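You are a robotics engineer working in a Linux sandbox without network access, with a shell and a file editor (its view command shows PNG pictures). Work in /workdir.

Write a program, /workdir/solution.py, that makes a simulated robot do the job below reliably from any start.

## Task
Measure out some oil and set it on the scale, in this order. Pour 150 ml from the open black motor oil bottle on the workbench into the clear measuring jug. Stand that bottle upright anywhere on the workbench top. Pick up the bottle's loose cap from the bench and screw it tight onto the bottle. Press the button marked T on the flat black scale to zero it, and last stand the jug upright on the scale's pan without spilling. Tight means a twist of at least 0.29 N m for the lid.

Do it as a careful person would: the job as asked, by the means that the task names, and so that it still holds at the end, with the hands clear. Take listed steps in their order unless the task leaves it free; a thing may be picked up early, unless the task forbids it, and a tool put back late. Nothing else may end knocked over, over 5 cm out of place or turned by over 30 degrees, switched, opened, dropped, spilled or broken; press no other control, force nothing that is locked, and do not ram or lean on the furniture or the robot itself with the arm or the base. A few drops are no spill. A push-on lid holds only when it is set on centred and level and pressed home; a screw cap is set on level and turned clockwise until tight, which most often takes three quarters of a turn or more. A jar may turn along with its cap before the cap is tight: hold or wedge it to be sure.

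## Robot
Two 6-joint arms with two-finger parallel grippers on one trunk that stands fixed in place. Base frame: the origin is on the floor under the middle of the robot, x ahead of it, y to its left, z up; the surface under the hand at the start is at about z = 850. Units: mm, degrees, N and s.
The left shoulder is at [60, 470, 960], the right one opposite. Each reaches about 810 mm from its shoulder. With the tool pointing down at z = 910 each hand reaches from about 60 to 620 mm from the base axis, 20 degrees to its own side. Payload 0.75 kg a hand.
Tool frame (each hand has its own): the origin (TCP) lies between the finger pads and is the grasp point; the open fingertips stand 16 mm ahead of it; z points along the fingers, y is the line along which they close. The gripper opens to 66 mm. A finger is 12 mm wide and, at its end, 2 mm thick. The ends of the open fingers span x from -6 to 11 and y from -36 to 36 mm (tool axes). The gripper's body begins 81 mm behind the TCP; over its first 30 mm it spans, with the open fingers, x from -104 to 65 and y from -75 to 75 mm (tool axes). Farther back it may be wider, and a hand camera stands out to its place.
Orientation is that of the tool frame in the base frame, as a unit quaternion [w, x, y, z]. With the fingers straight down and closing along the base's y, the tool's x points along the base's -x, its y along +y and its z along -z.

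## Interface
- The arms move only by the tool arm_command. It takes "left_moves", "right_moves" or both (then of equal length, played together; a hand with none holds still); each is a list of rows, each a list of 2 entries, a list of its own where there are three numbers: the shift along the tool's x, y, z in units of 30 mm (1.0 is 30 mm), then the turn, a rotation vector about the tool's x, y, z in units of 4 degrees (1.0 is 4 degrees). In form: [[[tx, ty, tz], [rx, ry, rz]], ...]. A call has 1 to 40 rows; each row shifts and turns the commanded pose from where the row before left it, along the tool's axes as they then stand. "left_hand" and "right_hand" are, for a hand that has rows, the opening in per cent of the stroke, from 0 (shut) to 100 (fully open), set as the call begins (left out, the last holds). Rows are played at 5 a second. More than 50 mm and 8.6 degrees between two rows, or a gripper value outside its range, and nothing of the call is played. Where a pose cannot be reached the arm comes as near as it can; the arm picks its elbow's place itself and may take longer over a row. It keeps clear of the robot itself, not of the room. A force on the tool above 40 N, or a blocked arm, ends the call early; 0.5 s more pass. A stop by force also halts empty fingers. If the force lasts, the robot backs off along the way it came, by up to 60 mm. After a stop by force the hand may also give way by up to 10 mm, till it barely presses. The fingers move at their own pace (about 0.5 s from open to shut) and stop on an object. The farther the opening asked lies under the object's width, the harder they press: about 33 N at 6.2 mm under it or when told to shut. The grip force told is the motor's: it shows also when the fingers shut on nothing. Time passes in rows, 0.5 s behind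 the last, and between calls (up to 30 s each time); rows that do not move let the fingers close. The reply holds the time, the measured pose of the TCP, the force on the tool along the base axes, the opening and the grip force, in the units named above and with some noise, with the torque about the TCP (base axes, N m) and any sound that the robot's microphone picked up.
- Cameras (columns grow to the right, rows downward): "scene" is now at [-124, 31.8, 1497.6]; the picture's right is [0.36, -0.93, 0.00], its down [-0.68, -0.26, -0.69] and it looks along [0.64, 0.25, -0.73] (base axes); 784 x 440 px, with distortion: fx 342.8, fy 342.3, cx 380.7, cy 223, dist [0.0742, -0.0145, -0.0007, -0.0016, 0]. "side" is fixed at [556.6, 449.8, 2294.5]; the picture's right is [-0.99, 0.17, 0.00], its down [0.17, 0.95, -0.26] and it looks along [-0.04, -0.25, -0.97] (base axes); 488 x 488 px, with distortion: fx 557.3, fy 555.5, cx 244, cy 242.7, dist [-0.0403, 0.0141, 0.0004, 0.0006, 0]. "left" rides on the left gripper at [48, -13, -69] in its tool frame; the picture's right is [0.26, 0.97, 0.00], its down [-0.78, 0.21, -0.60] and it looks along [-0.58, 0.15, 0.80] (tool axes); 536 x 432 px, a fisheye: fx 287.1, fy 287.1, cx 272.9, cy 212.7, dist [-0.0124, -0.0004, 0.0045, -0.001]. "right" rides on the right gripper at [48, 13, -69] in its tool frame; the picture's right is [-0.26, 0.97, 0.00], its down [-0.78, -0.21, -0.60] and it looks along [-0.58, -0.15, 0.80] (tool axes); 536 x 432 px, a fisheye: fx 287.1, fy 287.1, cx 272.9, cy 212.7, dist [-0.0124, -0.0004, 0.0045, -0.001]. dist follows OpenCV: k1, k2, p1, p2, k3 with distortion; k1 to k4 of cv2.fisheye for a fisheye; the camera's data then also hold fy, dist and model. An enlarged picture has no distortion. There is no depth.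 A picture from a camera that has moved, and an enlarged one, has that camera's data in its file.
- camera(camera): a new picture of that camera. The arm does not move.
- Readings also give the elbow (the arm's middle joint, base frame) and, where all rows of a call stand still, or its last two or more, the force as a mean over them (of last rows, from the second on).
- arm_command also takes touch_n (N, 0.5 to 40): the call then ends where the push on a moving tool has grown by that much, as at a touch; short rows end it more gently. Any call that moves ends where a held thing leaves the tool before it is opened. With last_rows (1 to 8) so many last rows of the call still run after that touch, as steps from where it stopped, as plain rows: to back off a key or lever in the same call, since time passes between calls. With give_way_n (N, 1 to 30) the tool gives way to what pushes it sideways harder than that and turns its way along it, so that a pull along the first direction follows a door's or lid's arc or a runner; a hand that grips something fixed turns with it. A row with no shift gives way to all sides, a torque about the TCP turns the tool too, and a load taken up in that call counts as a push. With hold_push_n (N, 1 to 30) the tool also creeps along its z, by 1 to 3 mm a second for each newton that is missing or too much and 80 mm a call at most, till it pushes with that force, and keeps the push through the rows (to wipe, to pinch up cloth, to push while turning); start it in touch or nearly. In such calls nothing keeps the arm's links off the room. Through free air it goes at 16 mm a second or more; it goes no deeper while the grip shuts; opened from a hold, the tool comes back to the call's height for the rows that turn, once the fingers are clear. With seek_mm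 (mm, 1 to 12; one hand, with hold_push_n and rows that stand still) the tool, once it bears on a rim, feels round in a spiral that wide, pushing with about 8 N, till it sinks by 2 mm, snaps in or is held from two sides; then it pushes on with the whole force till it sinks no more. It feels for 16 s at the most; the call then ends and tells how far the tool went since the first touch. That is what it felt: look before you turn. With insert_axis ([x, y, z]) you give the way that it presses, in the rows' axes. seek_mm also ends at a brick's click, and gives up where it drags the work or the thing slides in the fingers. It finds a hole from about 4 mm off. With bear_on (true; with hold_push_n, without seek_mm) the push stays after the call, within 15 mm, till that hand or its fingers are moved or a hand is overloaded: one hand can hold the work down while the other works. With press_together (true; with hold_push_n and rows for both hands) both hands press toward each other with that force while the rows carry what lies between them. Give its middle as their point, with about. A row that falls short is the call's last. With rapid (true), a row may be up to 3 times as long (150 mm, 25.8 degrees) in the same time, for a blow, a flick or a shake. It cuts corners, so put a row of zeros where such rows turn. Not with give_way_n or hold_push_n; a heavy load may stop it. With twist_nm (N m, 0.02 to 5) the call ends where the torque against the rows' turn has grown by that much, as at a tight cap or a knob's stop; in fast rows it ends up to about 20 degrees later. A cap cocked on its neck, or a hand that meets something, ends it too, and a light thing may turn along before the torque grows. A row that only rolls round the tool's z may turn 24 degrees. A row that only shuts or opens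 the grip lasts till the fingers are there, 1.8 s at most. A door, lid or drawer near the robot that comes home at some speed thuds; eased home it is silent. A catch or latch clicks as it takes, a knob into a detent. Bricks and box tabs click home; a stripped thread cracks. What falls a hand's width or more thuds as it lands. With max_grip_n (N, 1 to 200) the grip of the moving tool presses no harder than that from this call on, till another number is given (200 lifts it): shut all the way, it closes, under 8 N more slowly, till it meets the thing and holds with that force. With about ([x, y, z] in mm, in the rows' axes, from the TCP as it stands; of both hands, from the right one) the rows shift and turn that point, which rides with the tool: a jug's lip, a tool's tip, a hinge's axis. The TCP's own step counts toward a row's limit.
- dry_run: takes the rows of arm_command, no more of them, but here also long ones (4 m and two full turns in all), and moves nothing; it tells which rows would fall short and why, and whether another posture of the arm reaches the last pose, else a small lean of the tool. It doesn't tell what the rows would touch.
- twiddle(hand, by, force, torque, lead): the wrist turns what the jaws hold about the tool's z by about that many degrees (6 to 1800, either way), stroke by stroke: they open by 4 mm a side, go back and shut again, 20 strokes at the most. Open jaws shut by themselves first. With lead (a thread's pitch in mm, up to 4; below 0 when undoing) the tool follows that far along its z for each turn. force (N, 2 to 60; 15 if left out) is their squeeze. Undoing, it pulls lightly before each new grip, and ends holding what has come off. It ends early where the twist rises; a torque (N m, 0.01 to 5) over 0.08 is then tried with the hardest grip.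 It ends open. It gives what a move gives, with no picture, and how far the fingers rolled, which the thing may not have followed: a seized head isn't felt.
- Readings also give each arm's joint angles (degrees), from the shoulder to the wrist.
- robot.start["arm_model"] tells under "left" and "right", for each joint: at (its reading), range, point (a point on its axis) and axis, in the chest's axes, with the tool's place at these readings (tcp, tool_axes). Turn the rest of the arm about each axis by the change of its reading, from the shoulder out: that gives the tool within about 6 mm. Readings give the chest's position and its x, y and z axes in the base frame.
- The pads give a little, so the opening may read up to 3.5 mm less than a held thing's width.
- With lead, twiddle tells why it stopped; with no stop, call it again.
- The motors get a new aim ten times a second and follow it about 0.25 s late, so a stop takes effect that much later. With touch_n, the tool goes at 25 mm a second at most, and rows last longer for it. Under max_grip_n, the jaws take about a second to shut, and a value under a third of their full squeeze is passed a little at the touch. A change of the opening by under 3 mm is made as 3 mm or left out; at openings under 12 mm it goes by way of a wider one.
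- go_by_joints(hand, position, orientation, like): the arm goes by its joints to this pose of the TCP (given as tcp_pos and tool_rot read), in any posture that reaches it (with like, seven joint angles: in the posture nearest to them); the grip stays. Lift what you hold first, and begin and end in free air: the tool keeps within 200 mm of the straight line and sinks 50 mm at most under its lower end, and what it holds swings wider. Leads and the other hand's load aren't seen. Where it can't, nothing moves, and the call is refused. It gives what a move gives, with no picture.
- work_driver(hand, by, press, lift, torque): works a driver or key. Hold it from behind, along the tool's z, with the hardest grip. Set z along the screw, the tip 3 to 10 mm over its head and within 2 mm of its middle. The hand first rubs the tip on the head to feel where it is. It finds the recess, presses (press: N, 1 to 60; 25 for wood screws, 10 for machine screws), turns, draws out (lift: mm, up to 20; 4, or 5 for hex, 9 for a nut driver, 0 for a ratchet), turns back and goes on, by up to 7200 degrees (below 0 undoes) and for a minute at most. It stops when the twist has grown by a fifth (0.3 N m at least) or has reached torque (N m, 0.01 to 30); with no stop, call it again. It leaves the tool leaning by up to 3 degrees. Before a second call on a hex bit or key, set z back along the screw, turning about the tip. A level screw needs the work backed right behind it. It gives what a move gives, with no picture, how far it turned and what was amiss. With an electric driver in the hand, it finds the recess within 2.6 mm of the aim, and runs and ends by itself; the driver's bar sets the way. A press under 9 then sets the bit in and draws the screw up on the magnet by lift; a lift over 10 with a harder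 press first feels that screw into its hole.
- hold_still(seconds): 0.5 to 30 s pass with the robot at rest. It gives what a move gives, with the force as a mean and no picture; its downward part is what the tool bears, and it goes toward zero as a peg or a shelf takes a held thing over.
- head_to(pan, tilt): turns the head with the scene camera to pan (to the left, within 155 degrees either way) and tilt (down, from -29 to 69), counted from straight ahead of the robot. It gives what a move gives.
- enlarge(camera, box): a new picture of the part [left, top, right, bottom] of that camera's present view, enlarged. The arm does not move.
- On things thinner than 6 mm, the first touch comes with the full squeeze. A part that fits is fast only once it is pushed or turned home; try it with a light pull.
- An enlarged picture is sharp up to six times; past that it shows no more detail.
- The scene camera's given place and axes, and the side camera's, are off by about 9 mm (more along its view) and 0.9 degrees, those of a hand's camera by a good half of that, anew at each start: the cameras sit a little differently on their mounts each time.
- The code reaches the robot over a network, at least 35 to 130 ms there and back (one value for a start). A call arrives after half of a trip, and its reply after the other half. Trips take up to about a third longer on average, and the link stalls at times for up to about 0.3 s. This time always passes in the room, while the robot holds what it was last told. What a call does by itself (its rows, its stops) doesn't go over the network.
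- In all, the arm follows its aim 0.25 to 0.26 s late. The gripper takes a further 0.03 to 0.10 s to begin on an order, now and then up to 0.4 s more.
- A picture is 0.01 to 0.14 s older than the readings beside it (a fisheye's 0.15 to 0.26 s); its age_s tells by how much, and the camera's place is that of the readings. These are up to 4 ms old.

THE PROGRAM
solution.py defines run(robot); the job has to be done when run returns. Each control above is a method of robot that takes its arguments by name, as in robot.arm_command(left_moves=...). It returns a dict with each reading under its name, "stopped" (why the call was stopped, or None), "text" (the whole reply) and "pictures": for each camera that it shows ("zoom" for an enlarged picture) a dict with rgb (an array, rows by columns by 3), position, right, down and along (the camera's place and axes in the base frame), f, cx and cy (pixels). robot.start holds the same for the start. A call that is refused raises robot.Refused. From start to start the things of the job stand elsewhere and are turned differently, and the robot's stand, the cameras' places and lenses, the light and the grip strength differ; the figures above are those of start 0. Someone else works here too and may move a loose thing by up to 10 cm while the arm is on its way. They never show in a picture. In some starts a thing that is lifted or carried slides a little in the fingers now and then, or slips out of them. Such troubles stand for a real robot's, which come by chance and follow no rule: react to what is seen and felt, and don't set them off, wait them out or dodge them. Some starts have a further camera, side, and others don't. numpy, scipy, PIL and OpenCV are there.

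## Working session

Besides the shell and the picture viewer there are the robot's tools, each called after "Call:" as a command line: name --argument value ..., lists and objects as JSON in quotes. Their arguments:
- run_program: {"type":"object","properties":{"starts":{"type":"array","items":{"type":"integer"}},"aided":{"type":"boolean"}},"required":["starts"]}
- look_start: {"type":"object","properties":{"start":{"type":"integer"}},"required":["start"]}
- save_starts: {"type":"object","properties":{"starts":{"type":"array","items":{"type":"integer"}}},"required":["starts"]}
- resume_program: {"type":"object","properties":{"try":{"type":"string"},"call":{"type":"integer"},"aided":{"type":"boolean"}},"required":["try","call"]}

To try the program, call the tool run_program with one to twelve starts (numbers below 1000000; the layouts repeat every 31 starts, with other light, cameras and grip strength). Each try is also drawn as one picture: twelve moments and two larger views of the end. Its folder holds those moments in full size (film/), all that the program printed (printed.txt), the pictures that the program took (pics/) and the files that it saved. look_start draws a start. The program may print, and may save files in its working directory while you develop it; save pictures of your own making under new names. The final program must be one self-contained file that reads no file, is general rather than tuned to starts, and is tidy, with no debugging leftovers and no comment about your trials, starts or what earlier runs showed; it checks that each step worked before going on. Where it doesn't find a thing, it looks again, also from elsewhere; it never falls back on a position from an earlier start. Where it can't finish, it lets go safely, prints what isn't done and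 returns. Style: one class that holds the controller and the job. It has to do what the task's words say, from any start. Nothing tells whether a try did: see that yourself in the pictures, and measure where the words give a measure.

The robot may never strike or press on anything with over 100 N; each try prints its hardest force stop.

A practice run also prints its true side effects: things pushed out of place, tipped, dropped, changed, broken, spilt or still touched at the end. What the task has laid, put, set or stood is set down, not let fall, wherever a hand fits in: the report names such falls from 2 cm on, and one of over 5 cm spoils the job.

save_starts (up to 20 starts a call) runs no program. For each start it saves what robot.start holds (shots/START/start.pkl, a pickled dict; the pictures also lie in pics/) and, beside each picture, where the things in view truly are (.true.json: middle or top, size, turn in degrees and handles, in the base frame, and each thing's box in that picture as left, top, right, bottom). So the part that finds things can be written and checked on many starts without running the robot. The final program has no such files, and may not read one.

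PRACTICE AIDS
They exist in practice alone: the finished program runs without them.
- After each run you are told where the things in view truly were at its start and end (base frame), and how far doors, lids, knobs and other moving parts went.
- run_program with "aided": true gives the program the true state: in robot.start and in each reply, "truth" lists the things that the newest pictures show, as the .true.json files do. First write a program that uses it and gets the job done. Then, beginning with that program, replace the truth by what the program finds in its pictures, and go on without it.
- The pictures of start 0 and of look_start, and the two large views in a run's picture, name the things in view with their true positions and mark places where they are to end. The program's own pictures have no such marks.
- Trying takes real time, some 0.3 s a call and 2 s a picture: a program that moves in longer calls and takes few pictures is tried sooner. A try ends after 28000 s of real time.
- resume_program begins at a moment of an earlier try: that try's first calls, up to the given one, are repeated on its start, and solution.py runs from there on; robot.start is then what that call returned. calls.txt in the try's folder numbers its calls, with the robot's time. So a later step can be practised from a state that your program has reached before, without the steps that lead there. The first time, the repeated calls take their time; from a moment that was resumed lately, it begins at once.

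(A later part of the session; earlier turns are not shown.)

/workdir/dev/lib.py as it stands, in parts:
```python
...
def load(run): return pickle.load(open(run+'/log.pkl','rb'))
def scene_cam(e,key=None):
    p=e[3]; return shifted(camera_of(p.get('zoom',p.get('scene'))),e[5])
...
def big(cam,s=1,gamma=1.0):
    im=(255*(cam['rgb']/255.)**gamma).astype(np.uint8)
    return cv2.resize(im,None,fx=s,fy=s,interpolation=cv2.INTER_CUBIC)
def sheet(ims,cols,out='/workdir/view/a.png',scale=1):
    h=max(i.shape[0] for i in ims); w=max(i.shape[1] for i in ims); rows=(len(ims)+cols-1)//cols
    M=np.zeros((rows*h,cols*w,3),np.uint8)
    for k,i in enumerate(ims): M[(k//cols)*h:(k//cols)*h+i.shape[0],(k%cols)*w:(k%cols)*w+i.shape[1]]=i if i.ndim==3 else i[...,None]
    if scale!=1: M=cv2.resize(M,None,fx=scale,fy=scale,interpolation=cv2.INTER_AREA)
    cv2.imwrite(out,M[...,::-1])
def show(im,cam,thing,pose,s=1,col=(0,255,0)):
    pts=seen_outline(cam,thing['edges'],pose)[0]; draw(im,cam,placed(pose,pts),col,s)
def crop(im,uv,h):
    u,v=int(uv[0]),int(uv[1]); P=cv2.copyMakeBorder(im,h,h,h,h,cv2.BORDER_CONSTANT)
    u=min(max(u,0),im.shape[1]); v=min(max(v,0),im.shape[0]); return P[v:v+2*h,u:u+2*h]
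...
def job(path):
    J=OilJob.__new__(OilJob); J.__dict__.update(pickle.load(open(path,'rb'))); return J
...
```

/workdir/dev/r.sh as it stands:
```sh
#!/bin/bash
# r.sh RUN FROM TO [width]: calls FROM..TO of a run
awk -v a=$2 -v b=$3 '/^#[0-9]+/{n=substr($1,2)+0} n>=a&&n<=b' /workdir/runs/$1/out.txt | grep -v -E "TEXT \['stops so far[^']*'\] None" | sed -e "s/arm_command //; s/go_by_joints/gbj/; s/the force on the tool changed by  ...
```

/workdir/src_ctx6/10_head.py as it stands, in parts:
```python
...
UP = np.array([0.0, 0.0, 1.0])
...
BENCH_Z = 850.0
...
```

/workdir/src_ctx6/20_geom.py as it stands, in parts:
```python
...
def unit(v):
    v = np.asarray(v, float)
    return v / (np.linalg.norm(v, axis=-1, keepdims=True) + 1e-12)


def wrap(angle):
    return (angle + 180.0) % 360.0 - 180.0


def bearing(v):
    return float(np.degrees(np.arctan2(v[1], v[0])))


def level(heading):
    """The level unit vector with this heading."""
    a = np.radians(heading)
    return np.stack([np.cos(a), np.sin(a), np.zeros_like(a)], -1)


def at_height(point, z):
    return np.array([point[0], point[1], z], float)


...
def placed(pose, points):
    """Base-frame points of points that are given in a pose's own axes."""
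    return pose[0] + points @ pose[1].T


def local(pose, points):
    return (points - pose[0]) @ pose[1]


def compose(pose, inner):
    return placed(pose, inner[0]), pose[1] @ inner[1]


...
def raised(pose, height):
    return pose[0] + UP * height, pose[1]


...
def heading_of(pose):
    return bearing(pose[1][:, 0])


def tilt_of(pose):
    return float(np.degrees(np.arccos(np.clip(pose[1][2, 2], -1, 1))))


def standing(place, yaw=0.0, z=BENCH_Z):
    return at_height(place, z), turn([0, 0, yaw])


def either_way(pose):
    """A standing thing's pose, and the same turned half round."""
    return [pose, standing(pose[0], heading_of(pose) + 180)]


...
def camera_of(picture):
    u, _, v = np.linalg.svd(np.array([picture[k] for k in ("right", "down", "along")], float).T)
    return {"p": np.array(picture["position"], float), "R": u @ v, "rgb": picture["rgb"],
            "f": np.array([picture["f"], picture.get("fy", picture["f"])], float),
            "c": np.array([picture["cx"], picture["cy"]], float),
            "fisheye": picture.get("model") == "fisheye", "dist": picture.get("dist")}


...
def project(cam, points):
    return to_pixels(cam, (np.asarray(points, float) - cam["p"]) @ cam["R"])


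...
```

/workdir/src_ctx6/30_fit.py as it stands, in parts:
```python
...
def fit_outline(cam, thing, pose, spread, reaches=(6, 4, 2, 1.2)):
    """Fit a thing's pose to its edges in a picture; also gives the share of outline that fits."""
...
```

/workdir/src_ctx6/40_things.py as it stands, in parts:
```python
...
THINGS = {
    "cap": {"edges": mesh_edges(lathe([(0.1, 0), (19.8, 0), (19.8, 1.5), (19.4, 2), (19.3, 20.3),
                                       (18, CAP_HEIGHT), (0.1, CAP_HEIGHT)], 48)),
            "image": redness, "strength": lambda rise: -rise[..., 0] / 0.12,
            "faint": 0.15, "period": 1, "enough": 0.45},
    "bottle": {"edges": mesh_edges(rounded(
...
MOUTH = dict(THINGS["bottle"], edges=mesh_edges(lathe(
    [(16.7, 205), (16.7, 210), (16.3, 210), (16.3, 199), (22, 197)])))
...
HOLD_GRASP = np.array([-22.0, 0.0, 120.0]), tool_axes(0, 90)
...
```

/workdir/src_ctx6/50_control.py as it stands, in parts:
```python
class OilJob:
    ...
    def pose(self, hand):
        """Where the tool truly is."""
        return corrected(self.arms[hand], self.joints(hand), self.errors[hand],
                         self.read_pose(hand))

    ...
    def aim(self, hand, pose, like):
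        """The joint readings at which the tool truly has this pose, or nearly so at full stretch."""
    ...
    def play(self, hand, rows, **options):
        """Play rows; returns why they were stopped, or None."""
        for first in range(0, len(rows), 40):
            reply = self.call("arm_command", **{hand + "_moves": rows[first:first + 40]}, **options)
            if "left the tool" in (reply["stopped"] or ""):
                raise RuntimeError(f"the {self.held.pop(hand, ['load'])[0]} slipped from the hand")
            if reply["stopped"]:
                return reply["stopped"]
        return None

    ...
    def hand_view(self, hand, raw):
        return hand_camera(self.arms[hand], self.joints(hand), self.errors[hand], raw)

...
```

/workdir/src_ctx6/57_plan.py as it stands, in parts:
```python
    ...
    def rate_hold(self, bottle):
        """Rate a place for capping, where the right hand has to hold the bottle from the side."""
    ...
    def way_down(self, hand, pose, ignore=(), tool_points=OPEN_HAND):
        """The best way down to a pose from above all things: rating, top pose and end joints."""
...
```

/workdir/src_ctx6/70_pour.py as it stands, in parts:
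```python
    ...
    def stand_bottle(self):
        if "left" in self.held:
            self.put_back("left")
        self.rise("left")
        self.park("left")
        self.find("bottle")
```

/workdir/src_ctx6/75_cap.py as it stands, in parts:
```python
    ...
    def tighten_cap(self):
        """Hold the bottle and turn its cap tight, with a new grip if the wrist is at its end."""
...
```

```bash
cd /workdir && cat dev/lib.py; sed -n '/^def fit_outline/,/^def [a-z]/p' src/30_fit.py; grep -n "^def " src/20_geom.py src/30_fit.py | cut -d: -f3 | tr '\n' ' '
```

```text
import pickle, glob, sys, time
exec(''.join(open(f).read() for f in sorted(glob.glob('/workdir/src/[1-4]*.py'))))
np.set_printoptions(suppress=True,precision=2,linewidth=200)
def load(run): return pickle.load(open(run+'/log.pkl','rb'))
def scene_cam(e,key=None):
    p=e[3]; return shifted(camera_of(p.get('zoom',p.get('scene'))),e[5])
def ring(c,r,z,n=72): return at_height(c,z)+level(np.arange(n)*360/n)*r
def draw(im,cam,P,col=(0,255,0),s=1,dots=True):
    uv=(project(cam,np.reshape(P,(-1,3)))+0.5)*s-0.5
    for u,v in uv:
        if abs(u)<1e4 and abs(v)<1e4: cv2.circle(im,(int(u*16),int(v*16)),14,col,-1,cv2.LINE_AA,4)
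def big(cam,s=1,gamma=1.0):
    im=(255*(cam['rgb']/255.)**gamma).astype(np.uint8)
    return cv2.resize(im,None,fx=s,fy=s,interpolation=cv2.INTER_CUBIC)
def sheet(ims,cols,out='/workdir/view/a.png',scale=1):
    h=max(i.shape[0] for i in ims); w=max(i.shape[1] for i in ims); rows=(len(ims)+cols-1)//cols
    M=np.zeros((rows*h,cols*w,3),np.uint8)
    for k,i in enumerate(ims): M[(k//cols)*h:(k//cols)*h+i.shape[0],(k%cols)*w:(k%cols)*w+i.shape[1]]=i if i.ndim==3 else i[...,None]
    if scale!=1: M=cv2.resize(M,None,fx=scale,fy=scale,interpolation=cv2.INTER_AREA)
    cv2.imwrite(out,M[...,::-1])
def show(im,cam,thing,pose,s=1,col=(0,255,0)):
    pts=seen_outline(cam,thing['edges'],pose)[0]; draw(im,cam,placed(pose,pts),col,s)
def crop(im,uv,h):
    u,v=int(uv[0]),int(uv[1]); P=cv2.copyMakeBorder(im,h,h,h,h,cv2.BORDER_CONSTANT)
    u=min(max(u,0),im.shape[1]); v=min(max(v,0),im.shape[0]); return P[v:v+2*h,u:u+2*h]
exec(''.join(open(f).read() for f in sorted(glob.glob('/workdir/src/[5-9]*.py'))))
def job(path):
    J=OilJob.__new__(OilJob); J.__dict__.update(pickle.load(open(path,'rb'))); return J
def plane(cam,pose,ur,vr,step=0.4,gamma=0.6,grid=20):
    U,V=np.meshgrid(np.arange(*ur,step),np.arange(vr[1],vr[0],-step)); im=drape([cam],placed(pose,np.stack([U,0*U,V],-1)))[0]
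    im=(255*(im.clip(0,255)/255)**gamma).astype(np.uint8).copy(); o=im.copy()
    for u in range(-400,400,grid):
        x=int((u-ur[0])/step); y=int((vr[1]-u)/step)
        cv2.line(o,(x,0),(x,2000),(0,255,0),1); cv2.line(o,(0,y),(2000,y),(0,255,0),1); cv2.putText(im,str(u),(x,10),0,0.35,(255,0,0)); cv2.putText(im,str(u),(0,y),0,0.35,(255,0,0))
    return cv2.addWeighted(im,0.75,o,0.25,0)
def fit_outline(cam, thing, pose, spread, reaches=(6, 4, 2, 1.2)):
    """Fit a thing's pose to its edges in a picture; also gives the share of outline that fits."""
    image = thing["image"](cam["rgb"])
    spread, change, share = np.array(spread, float), np.zeros(6), 0.0
    free = np.flatnonzero(spread > 0)
    for reach in reaches:
        now = nudged(pose, change)
        points, uv, across, scale, lengths = seen_outline(cam, thing["edges"], now)
        if len(uv) < 8:
            return pose, 0.0
        shift, power = find_edges(image, uv, across, reach * scale, thing["strength"])
        moves = [project(cam, placed(nudged(pose, change + 0.1 * step), points)) - uv
                 for step in np.eye(6)[free]]
        slopes, misses = 10 * (np.array(moves) * across).sum(-1).T / scale[:, None], shift / scale
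        shown = lengths * ~hidden(cam, placed(now, points))
        trust, step = shown * np.clip(power, 0, 1), np.zeros(len(free))
        for width in reach * np.array([1.0, 0.6, 0.4, 0.3, 0.25, 0.25]):
            w = trust / (1 + ((misses - slopes @ step) / width) ** 2) ** 2 / 2
            step = np.linalg.solve((slopes.T * w) @ slopes + np.diag(spread[free] ** -2),
                                   (slopes.T * w) @ misses - change[free] / spread[free] ** 2)
        change[free] += step
        share = trust @ (np.abs(misses - slopes @ step) < 0.7) / max(shown.sum(), lengths.sum() / 2)
    return nudged(pose, change), float(share)


def edge_directions(image, faint):
def unit(v) def wrap(angle) def bearing(v) def level(heading) def at_height(point, z) def turn(vector) def turn_vector(matrix) def tool_axes(heading, lean=0.0, roll=0.0) def placed(pose, points) def local(pose, points) def compose(pose, inner) def relative(pose, other) def nudged(pose, change) def raised(pose, height) def inverse(pose) def heading_of(pose) def tilt_of(pose) def standing(place, yaw=0.0, z=BENCH_Z) def either_way(pose) def blend(a, b, share) def gap(a, b) def camera_of(picture) def shifted(cam, change) def to_pixels(cam, d) def project(cam, points) def rays(cam, pixels) def meet_level(origin, directions, z) def on_level(cam, pixels, z) def in_view(cam, pixels, margin=2) def blur(image, sigma) def disc(size) def level_grid(x_range, y_range, z, step=1.0) def grid_points(grid, cells) def drape(cams, grid) def arm_of(start, hand) def arm_chain(arm, joints) def arm_joints(arm, pose, like=None) def joint_torques(arm, joints, force, moment) def joint_friction(arm, joints) def arm_foot(arm, errors) def corrected(arm, joints, errors, pose) def hand_camera(arm, joints, errors, cam) def blueness(image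) def paint_pattern(image, seen) def peak_offset(before, at, after) def match_patches(chart, pattern, paint, search, half=24) def bench_misfit(cam, sights, targets) def register(cam, grid, chart) def match_weights(cam, sights, targets) def mesh_edges(grid) def finer(table, step) def rounded(table, count=72, step=3.0) def lathe(profile, count=72, step=3.0) def outline(edges, eye) def sample(image, uv) def seen_outline(cam, edges, pose) def hidden(cam, points) def find_edges(image, uv, across, reach, strength) def fit_outline(cam, thing, pose, spread, reaches=(6, 4, 2, 1.2)) def edge_directions(image, faint) def search(cam, thing, x_range, y_range, step, count, z=BENCH_Z) 
```

```bash
cd /workdir && cat > dev/v23.py <<'E'
exec(open('/workdir/dev/lib.py').read())
ims=[]
for s in (124,142,147,125,126):
    run=f'/workdir/runs/031_start{s}'; log=load(run); J=job(run+'/stand_bottle.pkl')
    for e in log:
        if e[1]=='tighten_cap' and 'left' in e[3] and 36<e[2]['left_opening']<40:
            J.state.update(e[2]); cam=J.hand_view('left',camera_of(e[3]['left']))
            T=e[4]; lid=np.array(T['lid']['centre']); b=np.array(T['motor oil bottle']['centre'])
            tool=J.pose('left')
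            cap,sh=fit_outline(cam,THINGS['cap'],standing(tool[0],0,tool[0][2]-18),[3,3,3,2,2,0])
            place=at_height(tool[0]-tool[1]@[-21,0,0],BENCH_Z)
            fits=[fit_outline(cam,MOUTH,standing(place+off),[5,5,2,0,0,0],(4,2,1.2,1.0)) for off in (0,*4*level(np.arange(0,360,60)))]
            m,ms=max(fits,key=lambda f:f[1])
            print(s,e[0],'true rel',lid-b-[0,0,11-111],'tilt',T['lid'].get('tilt'),'est',cap[0]-m[0],f'{sh:.2f} {ms:.2f}','cap in tool',local(tool,cap[0]),'captilt',round(tilt_of(cap),1),'tool tilt',round(180-tilt_of(tool),1), 'view dir',unit(m[0]+UP*223-cam['p']))
            im=big(cam,3,0.6); show(im,cam,THINGS['cap'],cap,3); show(im,cam,MOUTH,m,3,(255,255,0))
            ims.append(crop(im,3*project(cam,(cap[0]+m[0]+UP*223)/2+UP*5),250))
sheet(ims,4,scale=0.75)
E
python3 dev/v23.py
```

```text
124 234 true rel [-18.  13. 252.] tilt 1 est [-16.92  12.43 251.71] 0.70 0.68 cap in tool [-0.05 -0.49 19.44] captilt 0.2 tool tilt 0.1 view dir [-0.22  0.02 -0.98]
124 294 true rel [-19.  15. 254.] tilt 0 est [-18.34  14.32 252.29] 0.67 0.81 cap in tool [-0.59 -0.24 17.21] captilt 0.2 tool tilt 0.4 view dir [-0.21  0.01 -0.98]
124 318 true rel [  0.   0. 206.] tilt 0 est [ 17.95  -5.11 162.96] 0.07 0.52 cap in tool [ 0.71 -0.66 18.71] captilt 0.1 tool tilt 3.9 view dir [ 0.68  0.18 -0.71]
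142 227 true rel [-19.  13. 254.] tilt 1 est [-19.89  10.93 253.25] 0.66 0.64 cap in tool [ 0.82  1.28 17.61] captilt 0.3 tool tilt 0.2 view dir [-0.12  0.06 -0.99]
142 295 true rel [-17.  13. 251.] tilt 1 est [-17.11  12.31 249.33] 0.65 0.65 cap in tool [ 0.62  1.25 17.96] captilt 0.5 tool tilt 0.4 view dir [-0.16  0.06 -0.99]
142 326 true rel [  0.   0. 206.] tilt 0 est [ 18.44  -2.81 164.67] 0.07 0.46 cap in tool [ 2.46  1.01 19.77] captilt 0.1 tool tilt 4.1 view dir [ 0.55  0.35 -0.76]
147 225 true rel [-18.  13. 254.] tilt 0 est [-18.31  12.71 251.26] 0.76 0.85 cap in tool [ 0.99  1.08 17.44] captilt 0.2 tool tilt 0.1 view dir [-0.23  0.11 -0.97]
147 298 true rel [-17.  12. 249.] tilt 2 est [-16.58  12.05 246.39] 0.72 0.86 cap in tool [ 1.5   0.96 20.34] captilt 0.2 tool tilt 0.2 view dir [-0.25  0.11 -0.96]
125 228 true rel [-11.  15. 252.] tilt 0 est [-11.74  14.86 251.29] 0.70 0.72 cap in tool [ 1.04 -0.05 17.94] captilt 0.4 tool tilt 0.1 view dir [-0.22  0.11 -0.97]
125 250 true rel [  0.   0. 205.] tilt 0 est [ 10.09  -9.6  164.59] 0.06 0.49 cap in tool [ 0.48 -0.48 18.85] captilt 0.1 tool tilt 4.1 view dir [ 0.73 -0.36 -0.58]
126 231 true rel [-18.  12. 251.] tilt 2 est [-19.51  11.79 251.94] 0.68 0.67 cap in tool [ 0.26  0.86 16.93] captilt 0.5 tool tilt 0.1 view dir [-0.2   0.03 -0.98]
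```

View /workdir/view/a.png

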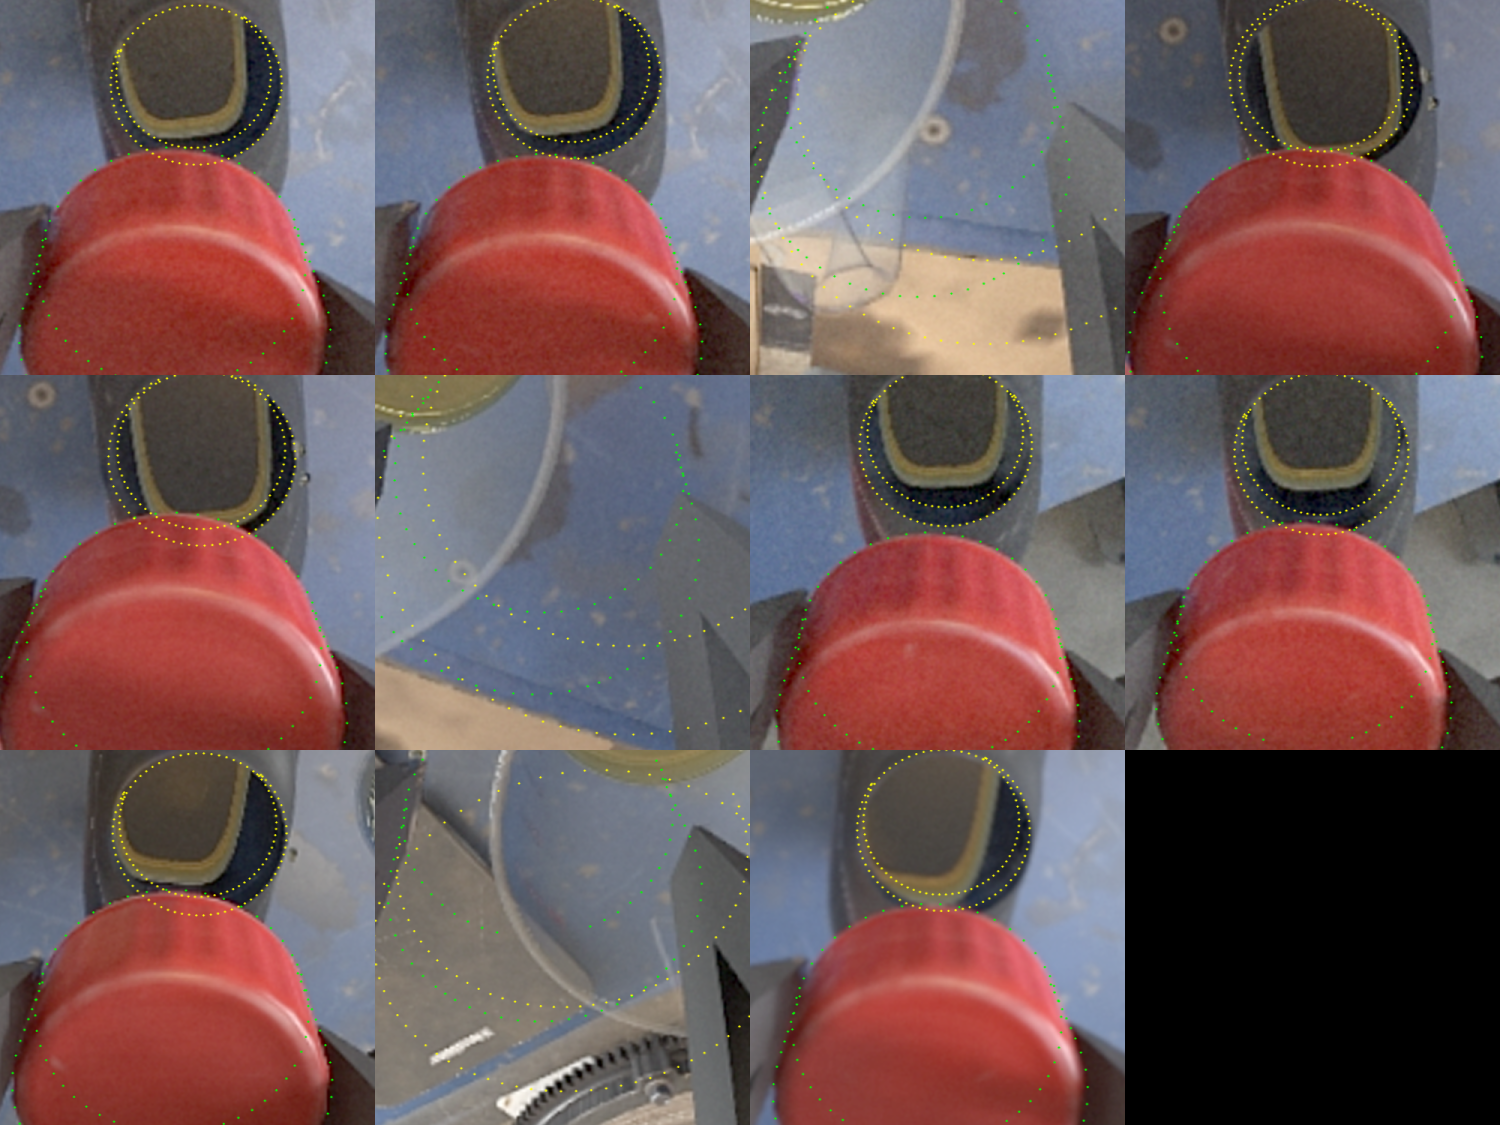

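```bash
cd /workdir && grep -l seek_mm -r dev src* runs/*/out.txt 2>/dev/null; grep -h -A2 "seek_mm" runs/*/out.txt | cut -c1-330 | head -30
```

```text
(no output)
```

```bash
cd /workdir && dev/r.sh 031_start147 303 330 170; dev/r.sh 031_start147 385 412 150 | grep -v "~ part"
```

```text
#303 t=369.5 l n=4 p=[ 468.4 304.8 1086.3] q=[ 21.6 18.8 59. -0.8 106.3 162.1] F=[17.0, -7.7, 9.2] M=[0.16, 0.27, 0.02] o=37.8 g=20.9
#304 t=370.9 l n=4 p=[ 466.1 305.1 1077.1] q=[ 21.7 17.5 62.8 -0.9 103.5 162.1] F=[18.3, -6.5, 12.9] M=[0.18, 0.46, 0.0] o=37.8 g=21.2
#305 t=380.6 l n=36 {twist_nm: 0.15, hold_push_n: 10} p=[ 463.8 304. 1075.1] q=[21.8 13.5 69.2 -0.6 96.7 21.9] F=[-0.8, 0.8, -0.3] M=[-0.1, -0.07, -0.1] o=37.8 g=21.6
#305 TEXT [stopped in row 30 (left hand): the force on the tool passed its limit at 40 N (the readings are from after the stop); the commanded pose is now the measured on
#306 t=387.0 l n=29 p=[ 463.8 305.9 1075.7] q=[ 21.7 13.5 69.1 -0.9 96.8 161.7] F=[-0.4, 1.4, 0.2] M=[0.29, 0.14, -0.06] o=38.0 g=21.1
Mishap: the cap sat askew on the neck.
 ~ refit bottle head fit=0.56 moved=2.5,3.5 at [470. 303.1]
 ~ refit bottle head fit=0.93 moved=3.7,1.9 at [467.1 300.6]
 ~ refit bottle head fit=0.34 moved=0.3,1.5 at [438.8 4.4]
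 ~ refit bottle head fit=0.78 moved=2.1,0.7 at [491. 310.1]
 ~ refit bottle head fit=0.33 moved=0.3,0.9 at [418.7 3.6]
 ~ refit jug head fit=1.41 moved=0.1,0.0 at [455.6 -1. ]
 ~ refit scale head fit=1.32 moved=0.1,0.0 at [ 502.5 -192.8]
#315 t=392.5 l n=4 p=[ 465.6 304.1 1091.6] q=[ 21.7 15.5 63.1 -0.7 102. 161.9] F=[-17.0, 6.6, -13.3] M=[0.06, -0.29, 0.04] o=38.0 g=21.5
#316 t=393.9 l n=4 p=[ 467.8 304.3 1134.3] q=[ 21.8 19.5 48.6 -1. 112.8 161.8] F=[-19.9, 8.1, -16.6] M=[-0.15, -0.18, -0.01] o=38.0 g=21.0
#317 t=396.6 gbj l n=0 p=[ 397.1 214.7 1136.6] q=[ 36.8 19.2 48.5 -1.2 117.7 22.7] F=[-1.3, 1.2, -1.0] M=[0.06, 0.26, -0.02] o=38.0 g=20.9
#318 t=398.2 l n=11 p=[ 420.8 205.2 1072. ] q=[ 36.3 18.7 62.1 -2.2 102.1 22.4] F=[-13.7, 10.2, -12.3] M=[-0.15, -0.26, -0.03] o=37.8 g=20.7
#318 TEXT [stopped in row 6 (left hand): the force on the tool passed its limit at 40 N (the readings are from after the stop); the commanded pose is now the measured one
#319 t=400.6 l n=40 p=[ 421.6 205.6 1067.9] q=[36.2 14.8 68.8 -2.2 94.6 22.5] F=[-7.6, 4.8, -7.4] M=[-0.26, -0.41, 0.02] o=37.8 g=20.8
#319 TEXT [stopped in row 9 (left hand): the force on the tool passed its limit at 40 N (the readings are from after the stop); the commanded pose is now the measured one
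#320 t=401.8 l n=3 p=[ 422.7 205. 1068. ] q=[36.2 14.9 68.8 -2.2 94.2 22.5] F=[-1.5, 1.5, 4.0] M=[0.26, 0.37, 0.01] o=37.8 g=20.3
#321 t=403.3 l n=4 {left_hand: 100.0} p=[ 422.8 204.9 1067.8] q=[36.2 14.9 68.8 -2.2 94.2 22.5] F=[-4.3, 3.5, 1.1] M=[0.15, 0.21, 0.03] o=65.9 g=0.1
#322 t=404.7 l n=4 p=[ 425.2 203.1 1087.8] q=[36.2 16.3 62.8 -2.2 98.9 22.3] F=[-14.1, 10.1, -10.5] M=[-0.15, -0.25, -0.01] o=65.9 g=0.1
#323 t=406.1 l n=4 p=[ 421.9 205.1 1144.6] q=[ 36.3 20. 45.9 -2.3 112.1 22.1] F=[-15.7, 13.3, -14.7] M=[-0.21, -0.2, 0.02] o=65.9 g=0.1
#324 t=408.3 gbj l n=0 p=[ 278.7 622.5 1194.3] q=[-35.1 -10.1 74.4 -0.5 121.1 2.9] F=[10.2, 7.2, 10.8] M=[0.24, -0.19, 0.07] o=65.9 g=0.0
#325 t=409.5 r n=3 p=[ 273.3 -619.8 1196.8] q=[-35. -11.9 74.9 -0.1 118. 2.2] F=[0.0, 0.6, -2.4] M=[-0.17, -0.23, 0.04] o=65.9 g=0.1
#326 t=410.9 r n=4 {right_hand: 100.0} p=[ 273.2 -619.8 1196.8] q=[-35. -11.9 74.9 -0.1 118. 2.2] F=[0.2, 0.9, -1.1] M=[-0.17, -0.21, -0.02] o=65.9 g=0.1
#327 t=411.7 gbj r n=0 p=[ 273.2 -619.8 1196.8] q=[-35. -11.9 74.9 -0.1 118. 2.2] F=[-1.2, -0.8, -0.8] M=[0.08, 0.08, 0.04] o=65.9 g=0.0
 ~ refit bottle head fit=0.29 moved=0.1,0.7 at [467.7 302.6]
 ~ refit bottle head fit=1.22 moved=1.0,0.2 at [412.5 216.2]
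 ~ refit bottle head fit=0.37 moved=0.4,1.8 at [438.7 4.2]
 ~ refit bottle head fit=0.52 moved=0.7,0.4 at [390.3 102.8]
 ~ refit bottle head fit=1.13 moved=6.1,1.7 at [403. 212.5]
 > find bottle [412.5 216.2 850. ] 38.8
 > cap_on_neck 204.99256039661577
 > start_cap (DONE, {mot: ([406.0, 221.0, 961.0], 41.0, 0), mea: ([459.0, 16.0, 922.0], 65.0, 0), lid: ([406.0, 221.0, 1068.0], -93.0, 0)})
 ~ refit bottle head fit=1.28 moved=0.1,0.0 at [412.6 216.2]
 > find bottle [412.6 216.2 850. ] 38.8
 ~ refit jug head fit=1.37 moved=0.3,0.5 at [455.5 -0.8]
 > find jug [455.5 -0.8 850. ] 66.0
 ~ refit scale head fit=1.32 moved=0.1,0.0 at [ 502.4 -192.8]
 > find scale [ 502.4 -192.8 850. ] -0.4
#385 t=466.1 r n=3 p=[428.4 193.6 970.3] q=[ 67.1 57.8 51.2 50.9 -28.1 -44.6] F=[3.2, 5.9, 4.4] M=[-0.17, 0.25, 0.22] o=65.9 g=0.1
#386 t=468.1 r n=6 {right_hand: 0.0} p=[428. 193.8 967.9] q=[ 67.1 58. 51.3 49.7 -28.3 -43.8] F=[6.5, 12.4, 2.8] M=[-0.12, 0.07, 0.17] o=56.9 g=20.5
#387 t=469.3 r n=3 p=[428.1 193.3 967.9] q=[ 67.1 58. 51.3 50.2 -28.4 -43.9] F=[-1.2, 0.1, -1.4] M=[-0.06, -0.03, 0.11] o=56.9 g=20.8
 > hold_bottle (DONE, {mot: ([439.0, 213.0, 962.0], 48.0, 0), mea: ([459.0, 16.0, 922.0], 65.0, 0), lid: ([439.0, 212.0, 1068.0], -87.0, 0)})
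#389 t=470.1 l n=1 {left_hand: 100.0} p=[ 276.3 621.4 1193.7] q=[-35.2 -10.7 75.2 -0.4 120.8 3. ] F=[4.5, 2.5, 0.9] M=[-0.02, -0.07, 0.02] o=65.9 g=0.
#390 t=472.9 gbj l n=0 p=[ 411.7 233.7 1140.5] q=[ 33.5 19.5 47.3 -1. 118.1 162.3] F=[-14.3, 10.7, -11.4] M=[0.2, 0.24, -0.02] o=65.9 g=0.0
#391 t=473.9 l n=2 p=[ 443.3 209.5 1119.6] q=[ 33.8 29.4 35.3 -1. 119.9 162.5] F=[-19.5, 14.0, -16.4] M=[-0.14, -0.27, -0.02] o=65.9 g=0.1
#394 t=476.6 l n=3 p=[ 446.1 203.6 1099.8] q=[ 34.2 27.5 42.7 -1.1 113.7 162.5] F=[23.2, -15.7, 13.1] M=[0.13, 0.31, -0.01] o=65.9 g=0.1
#395 t=477.5 l n=2 p=[ 445.1 204.6 1084.9] q=[ 34.2 26.2 47.8 -1.2 110.6 162.5] F=[22.0, -15.6, 11.7] M=[0.06, 0.31, -0.03] o=65.9 g=0.1
#396 t=478.5 l n=2 p=[ 446.4 205.9 1069.6] q=[ 33.9 24.9 52.8 -1.1 106.5 162.5] F=[20.5, -14.6, 9.7] M=[0.25, 0.17, 0.06] o=65.9 g=0.0
#397 t=480.5 l n=6 {left_hand: 0.0} p=[ 446. 206.2 1069.5] q=[ 33.9 24.5 53.6 -1.1 105.9 162.2] F=[11.9, -7.2, 0.6] M=[-0.02, 0.16, -0.05] o=38.2 g=21
#398 t=481.7 l n=3 p=[ 445.6 206.5 1070. ] q=[ 33.9 24.7 53.2 -1.1 106.3 162.2] F=[-17.0, 12.7, -8.4] M=[-0.15, -0.46, -0.02] o=38.2 g=20.9
#399 t=492.7 l n=40 {twist_nm: 0.15} p=[ 447. 207.1 1068.6] q=[ 33.8 24.8 53.2 -1.2 106.2 -34.7] F=[-7.9, 5.3, -0.3] M=[-0.07, -0.29, 0.08] o=38.2 g=2
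#400 t=494.2 l n=27 {twist_nm: 0.15} p=[ 447.2 207. 1068.3] q=[ 33.8 24.8 53.3 -1.2 106.1 -51.5] F=[5.7, -3.5, 4.1] M=[0.22, 0.24, -0.34] o=38.2 g=21.
#400 TEXT [stopped in row 5 (left hand): the torque grew by the amount asked; the commanded pose is now the measured one] stopped in row 5 (left hand)
#402 t=496.6 l n=1 p=[ 447.1 206.9 1068.1] q=[ 33.8 24.9 53.3 -1.2 106.1 -51.6] F=[-10.0, 6.4, -1.7] M=[-0.01, -0.11, 0.2] o=38.2 g=21.0
#404 t=498.9 l n=1 p=[ 447.3 207. 1068. ] q=[ 33.8 24.9 53.3 -1.2 106.1 -53.2] F=[1.5, -2.2, 0.7] M=[0.05, 0.28, 0.44] o=38.2 g=20.8
#406 t=501.2 l n=1 p=[ 447.2 207. 1067.8] q=[ 33.8 24.9 53.4 -1.2 106. -55.5] F=[1.5, -1.9, 1.2] M=[0.04, 0.31, 0.41] o=38.2 g=21.0
#408 t=503.6 l n=1 p=[ 447.9 207.6 1067.3] q=[ 33.7 24.9 53.4 -1.3 106. -58.1] F=[9.3, -7.3, 6.5] M=[0.13, 0.33, 0.45] o=38.0 g=21.0
 > turn_cap True
#410 t=506.3 l n=3 p=[ 447.6 207.7 1068. ] q=[ 33.7 25. 53.1 -1.3 106.4 -58.3] F=[-8.5, 3.8, -1.8] M=[0.19, 0.23, 0.39] o=38.0 g=21.4
#411 t=508.3 l n=4 {left_hand: 100.0} p=[ 447.8 207.7 1067.7] q=[ 33.7 25. 53.2 -1.4 106.3 -58.2] F=[-1.9, 0.4, -0.3] M=[0.07, 0.01, 0.01] o=65.9 g=0.
#412 t=509.7 l n=4 p=[ 447. 208.4 1099.6] q=[ 33.7 26.4 44.6 -1.4 112.5 -59.8] F=[-18.9, 13.2, -13.8] M=[-0.16, -0.25, 0.03] o=65.9 g=0.0
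```

```bash
cd /workdir && awk '/=== STEP tighten_cap/{f=1} f' runs/031_start126/out.txt | awk '/ready_bottle/{g=1} g{print} /Mishap/{if(g)exit}' | sed -e "s/arm_command //; s/  */ /g; s/'//g" | cut -c1-170 | head -32; echo; awk '/=== STEP tighten_cap/{f=1} f' runs/031_start143/out.txt | awk '{print} /Mishap/{exit}' | sed -e "s/arm_command //; s/  */ /g; s/'//g" | cut -c1-170 | tail -14
```

```text
 > ready_bottle (DONE, {mot: ([340.0, 230.0, 961.0], -140.0, 0), mea: ([386.0, 110.0, 922.0], 81.0, 0), lid: ([340.0, 230.0, 1066.0], -43.0, 0)})
#289 t=342.6 r n=1 {right_hand: 100.0} p=[ 273.1 -621.8 1194.2] q=[-35.1 -12.3 76.6 0.2 116.6 0.2] F=[-0.3, 0.2, 0.5] M=[-0.02, -0.02, 0.01] o=66.1 g=0.0
#290 t=346.6 go_by_joints r n=0 p=[ 307.5 179.4 1133.6] q=[ 79.4 38.4 54.8 88.4 -40.8 -85.2] F=[-3.7, -25.3, -2.9] M=[-0.01, -0.07, 0.34] o=66.1 g=0.1
#291 t=347.8 r n=3 p=[ 317.3 218.6 1101.5] q=[ 79.1 51.7 36.9 92.6 -40.1 -91. ] F=[-7.1, -26.9, -1.1] M=[-0.03, -0.14, -0.35] o=66.1 g=0.0
#292 t=348.6 r n=1 p=[ 320.5 216.5 1100.8] q=[ 78.9 51.7 37. 92.5 -40.5 -90.5] F=[2.9, 17.2, -4.4] M=[0.07, -0.1, 0.34] o=66.1 g=0.1
#293 t=349.5 r n=1 p=[ 319.6 215.9 1102.4] q=[ 78.8 50.8 38.3 92.1 -39.9 -90.3] F=[5.4, 30.4, -1.6] M=[-0.01, 0.14, -0.31] o=66.1 g=0.0
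 ~ refit bottle head fit=0.44 moved=0.7,0.5 at [337.6 230.6]
 ~ refit bottle hand fit=0.27 moved=3.1,0.0 at [337.7 226.9]
Mishap: the bottle is no longer where it was.

#278 t=344.0 l n=6 p=[ 442.1 205.4 1066.8] q=[ 40.1 18.9 63.4 -11.9 92.6 69. ] F=[17.7, -16.3, 7.2] M=[0.37, 0.31, 0.1] o=37.8 g=24.3
#279 t=345.0 l n=2 p=[ 441.7 205.7 1066.8] q=[ 40.1 18.7 63.8 -11.9 92.3 69.2] F=[16.1, -15.6, 9.2] M=[0.42, 0.37, 0.13] o=37.8 g=23.9
#280 t=346.3 l n=3 p=[ 441.8 205.4 1066.7] q=[ 40.1 18.6 64. -11.9 92. 69.2] F=[2.1, 0.3, -3.8] M=[-0.07, -0.2, -0.11] o=37.8 g=23.9
#281 t=347.9 l n=4 {left_hand: 100.0} p=[ 441.6 205.2 1066.9] q=[ 40.1 18.5 64. -11.9 92. 69.2] F=[8.1, -5.1, 1.5] M=[0.08, 0.05, -0.01] o=65.7 g=0.2
#282 t=349.4 l n=4 p=[ 441.7 204.7 1093.2] q=[ 40.2 19.5 57.5 -12.2 97.3 68.3] F=[-16.5, 13.0, -12.6] M=[-0.29, -0.2, -0.05] o=65.7 g=0.1
#283 t=350.9 l n=4 p=[ 440.9 204.6 1145.2] q=[ 40.2 24.7 38.6 -12.9 110.5 65.1] F=[-19.2, 16.5, -17.4] M=[-0.27, -0.19, -0.08] o=65.7 g=0.1
#284 t=353.2 go_by_joints l n=0 p=[ 279.6 622.8 1193.7] q=[-33.8 -10.6 74.8 -0.7 116.1 -1.5] F=[11.7, 7.3, 11.1] M=[0.28, -0.2, 0.11] o=65.7 g=0.1
 ~ refit bottle head fit=1.28 moved=7.2,0.3 at [442.7 204.2]
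 > find bottle [442.7 204.2 850. ] 45.5
 > put_bottle_at (DONE, {mot: ([444.0, 201.0, 961.0], -133.0, 0), mea: ([440.0, -67.0, 922.0], 177.0, 0), lid: ([444.0, 201.0, 1067.0], -169.0, 0)})
 > ready_bottle (DONE, {mot: ([444.0, 201.0, 961.0], -133.0, 0), mea: ([440.0, -67.0, 922.0], 177.0, 0), lid: ([444.0, 201.0, 1067.0], -169.0, 0)})
#288 t=354.5 r n=1 {right_hand: 100.0} p=[ 281.3 -619.1 1194.5] q=[-34.9 -12.4 76.7 -0.2 116.4 -0.1] F=[-0.5, 0.0, 0.4] M=[-0.01, -0.01, -0.05] o=65.9 g=0.1
#289 t=356.6 go_by_joints r n=0 p=[ 451. -365.4 1172.8] q=[ 15.8 -13. 90.2 -3.5 66.5 2.1] F=[11.7, 3.4, 8.2] M=[-0.04, 0.41, 0.05] o=65.9 g=0.1
Mishap: it found no way there; nothing moved.
```

```bash
cd /workdir && cat > dev/v24.py <<'E'
exec(open('/workdir/dev/lib.py').read())
ims=[]
for s in (126,124,125,147):
    run=f'/workdir/runs/031_start{s}'; log=load(run); J=job(run+'/tighten_cap.pkl')
    for i,e in enumerate(log):
        if e[1]=='tighten_cap' and 'right' in e[3]:
            J.state.update(e[2]); cam=J.hand_view('right',camera_of(e[3]['right']))
            T=e[4]['motor oil bottle']; pose=standing(T['centre'],T['yaw'])
            im=big(cam,1,0.6); show(im,cam,THINGS['bottle'],pose); ims.append(im)
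            c2=scene_cam(log[i-1]); im=big(c2,1,0.6); show(im,c2,THINGS['bottle'],pose); ims.append(im[:,130:-118]); break
sheet(ims,4,scale=0.7)
E
python3 dev/v24.py; for s in 124 125 142 147; do grep -B2 "look_down_at bottle" runs/031_start$s/out.txt | tail -3 | tr '\n' ' '; echo; done
```

```text
   ~ refit bottle head fit=1.55 moved=0.1,0.0 at [351.5 133.3]    ~ refit bottle hand fit=0.30 moved=5.2,0.0 at [353.6 128.5]    > look_down_at bottle [351.5 133.3 850. ] 66.0 
   ~ refit bottle head fit=1.50 moved=0.1,0.1 at [265. 138.]    ~ refit bottle hand fit=0.51 moved=4.4,0.1 at [262.7 134.2]    > look_down_at bottle [265. 138. 850.] 86.7 
   ~ refit bottle head fit=1.40 moved=0.4,0.1 at [352.9 179.6]    ~ refit bottle hand fit=0.30 moved=2.4,0.0 at [351.7 177.5]    > look_down_at bottle [352.9 179.6 850. ] 50.2 
   ~ refit bottle head fit=1.08 moved=2.1,0.1 at [444.4 208.9]    ~ refit bottle hand fit=0.32 moved=5.7,0.0 at [438.8 208.2]    > look_down_at bottle [444.4 208.9 850. ] 44.9 
```

View /workdir/view/a.png

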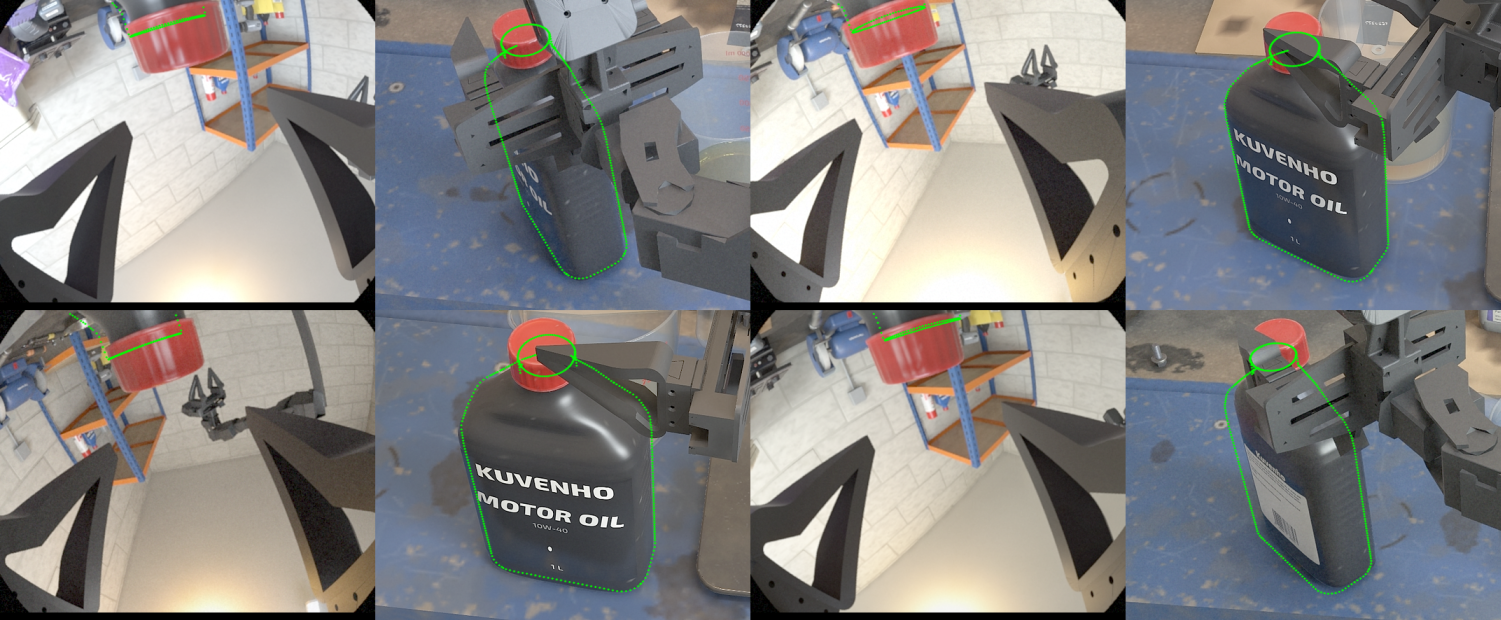

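```bash
cd /workdir && cat > dev/v25.py <<'E'
exec(open('/workdir/dev/lib.py').read())
for s in (143,147,126,124,125,142):
    run=f'/workdir/runs/031_start{s}'; J=job(run+'/tighten_cap.pkl')
    b=J.things['bottle']; b=min(either_way(b),key=lambda p:abs(wrap(heading_of(p)-bearing(p[0]-J.arms['right']['shoulder']))))
    print(s,b[0],round(heading_of(b)),'rate',round(J.rate_hold(b),2))
    for pose in (raised(compose(b,HOLD_GRASP),135), compose(b,(np.array([-82,0,238.]),HOLD_GRASP[1]))):
        r,top,j=J.way_down('right',pose,['bottle']); print('   ',round(r,2),top and top[0],top and J.aim('right',top,None),j)
print(J.arms['right']['range'].T)
for s in (126,124,125,147,142):
    run=f'/workdir/runs/031_start{s}'; log=load(run); J=job(run+'/tighten_cap.pkl')
    for i,e in enumerate(log):
        if e[1]=='tighten_cap' and 'right' in e[3]:
            J.state.update(e[2]); cam=J.hand_view('right',camera_of(e[3]['right'])); tool=J.pose('right')
            place=at_height(placed(tool,np.array([0,0,22.])),BENCH_Z)
            fits=[fit_outline(cam,THINGS['cap'],standing(place+off,0,BENCH_Z+205),[5,5,2,0,0,0],(4,2,1.2,1.0)) for off in (0,*4*level(np.arange(0,360,60)))]
            print(s,[ (local(tool,f[0][0]).round(1).tolist(),round(f[1],2)) for f in fits[:4]]); break
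E
python3 dev/v25.py; grep -A3 '"refused"\|no way there' runs/031_start143/calls.txt | head; grep -n "go_by_joints r" runs/031_start143/out.txt | tail -9 | cut -c1-130
```

```text
143 [442.55 204.29 850.  ] 45 rate 0.88
    1.29 [ 427.1   188.63 1145.  ] [ 66.56  49.56  33.42 -74.44  23.13  71.97] [ 66.28  48.48  43.29 -94.64  20.96  94.97]
    1.63 [ 384.97  145.91 1145.  ] [ 68.95  32.34  64.5   72.08 -22.84 -71.86] [ 68.69  34.87  71.4   56.94 -28.16 -53.56]
147 [444.25 205.28 850.  ] 45 rate 0.72
    1.36 [ 409.13  154.86 1145.  ] [ 67.34  36.93  56.26  81.94 -21.92 -78.41] [ 66.37  49.42  41.52  87.63 -21.59 -87.45]
    1.69 [ 386.07  147.5  1145.  ] [ 69.4   33.13  62.84  76.81 -24.46 -72.6 ] [ 68.85  35.47  70.35  58.57 -28.52 -55.18]
126 [339.09 235.79 850.  ] 39 rate 0.76
    1.19 [ 307.74  184.66 1145.  ] [ 79.45  39.73  50.99  89.63 -40.62 -87.06] [ 79.45  54.01  32.79  93.7  -40.95 -94.9 ]
    2.59 [ 275.    184.64 1145.  ] [ 82.91  38.36  53.41  88.71 -44.1  -85.66] [ 83.67  40.4   61.52  78.36 -46.29 -73.4 ]
124 [348.78 135.13 850.  ] 66 rate 0.85
    1.32 [ 305.41   42.81 1145.  ] [ 64.68   5.76 105.47 -10.47 -20.93   3.84] [ 63.6   22.45  88.97  -7.35 -21.58   6.84]
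    1.2 [ 315.82   60.04 1145.  ] [ 64.43   9.28 100.73 -11.62 -19.76   4.98] [ 63.19  13.68 106.19  -6.23 -30.02   5.4 ]
125 [265.74 137.31 850.  ] 87 rate 1.28
    2.04 [ 264.54  115.35 1145.  ] [ 61.01  15.72  90.26 -54.21 -28.29  52.09] [ 63.34  19.44  93.7  -47.96 -32.54  43.07]
    2.56 [ 261.28   55.43 1145.  ] [ 57.22   6.11 103.84 -53.12 -33.46  49.41] [ 59.7   11.81 108.91 -45.15 -40.12  37.56]
142 [353.59 179.12 850.  ] 50 rate 1.35
    1.55 [ 339.51  162.22 1145.  ] [ 71.48  29.65  68.35  72.66 -23.49 -67.67] [ 72.4   32.61  71.98  58.29 -26.34 -55.41]
    2.09 [ 301.13  116.1  1145.  ] [ 74.39  18.56  86.12  63.05 -28.82 -56.36] [ 75.3   23.41  90.93  48.64 -34.38 -43.15]
[[-175. -104.    2. -175. -105. -175.]
 [ 175.   70.  178.  175.  126.  175.]]
126 [([48.1, 2.5, 20.3], 0.77), ([48.9, -0.3, 28.5], 0.7), ([48.1, 2.5, 20.5], 0.78), ([48.1, 2.5, 20.3], 0.77)]
124 [([52.0, -0.3, 20.7], 0.98), ([52.0, -0.4, 20.9], 0.98), ([52.0, -0.4, 21.1], 0.98), ([52.0, -0.3, 20.9], 0.98)]
125 [([49.8, 1.9, 24.0], 0.95), ([49.6, -5.4, 21.7], 0.58), ([49.8, 1.9, 24.3], 0.94), ([49.8, 1.9, 24.2], 0.94)]
147 [([50.7, 2.3, 24.5], 0.87), ([51.1, 0.4, 29.0], 0.71), ([50.7, 2.2, 24.7], 0.87), ([50.7, 2.3, 24.6], 0.87)]
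142 [([51.7, 0.5, 23.7], 0.99), ([51.1, -0.7, 27.2], 0.83), ([51.6, 0.5, 24.0], 0.99), ([51.7, 0.5, 23.8], 0.99)]
21:#60 t=94.1 go_by_joints r n=0  p=[ 367.2 -160.9 1149.7] q=[ 56.    0.1  79.  -24.7  78.4 165.6] F=[9.3, 11.4, 5.6] M=[-0.1, 0.2
22:#63 t=99.6 go_by_joints r n=0  p=[ 500.7 -352.8 1173.8] q=[-4.7 -6.5 99.8 66.  56.9 62.4] F=[15.5, -1.5, 4.7] M=[-0.14, 0.17, 0
23:#66 t=104.3 go_by_joints r n=0  p=[ 279.1 -621.4 1189.3] q=[-34.7 -11.3  77.1   0.1 116.2   0.1] F=[2.5, -0.1, -7.1] M=[-0.12, 
272:#289 t=356.6 go_by_joints r n=0  p=[ 451.  -365.4 1172.8] q=[ 15.8 -13.   90.2  -3.5  66.5   2.1] F=[11.7, 3.4, 8.2] M=[-0.04,
279:#295 t=364.9 go_by_joints r n=0  p=[ 273.2 -618.4 1196.7] q=[-33.7 -13.   76.8  -3.2 117.7   2.3] F=[-8.4, 6.2, -14.1] M=[-0.2
293:#305 t=370.8 go_by_joints r n=0  p=[ 450.5 -362.5 1172.4] q=[ 16.1 -13.1  90.5  -3.3  66.1   2. ] F=[14.1, 4.0, 9.4] M=[-0.06,
300:#311 t=379.1 go_by_joints r n=0  p=[ 272.8 -618.5 1196.7] q=[-33.8 -13.2  76.9  -3.1 117.5   2.2] F=[-8.1, 5.1, -14.5] M=[-0.2
314:#321 t=384.9 go_by_joints r n=0  p=[ 450.5 -362.7 1172.9] q=[ 16.  -13.2  90.6  -3.2  65.9   2. ] F=[13.7, 4.1, 10.2] M=[-0.1,
321:#327 t=393.3 go_by_joints r n=0  p=[ 273.7 -617.6 1196.4] q=[-33.6 -13.   76.8  -3.1 117.8   2.1] F=[-8.3, 6.5, -12.7] M=[-0.1
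```

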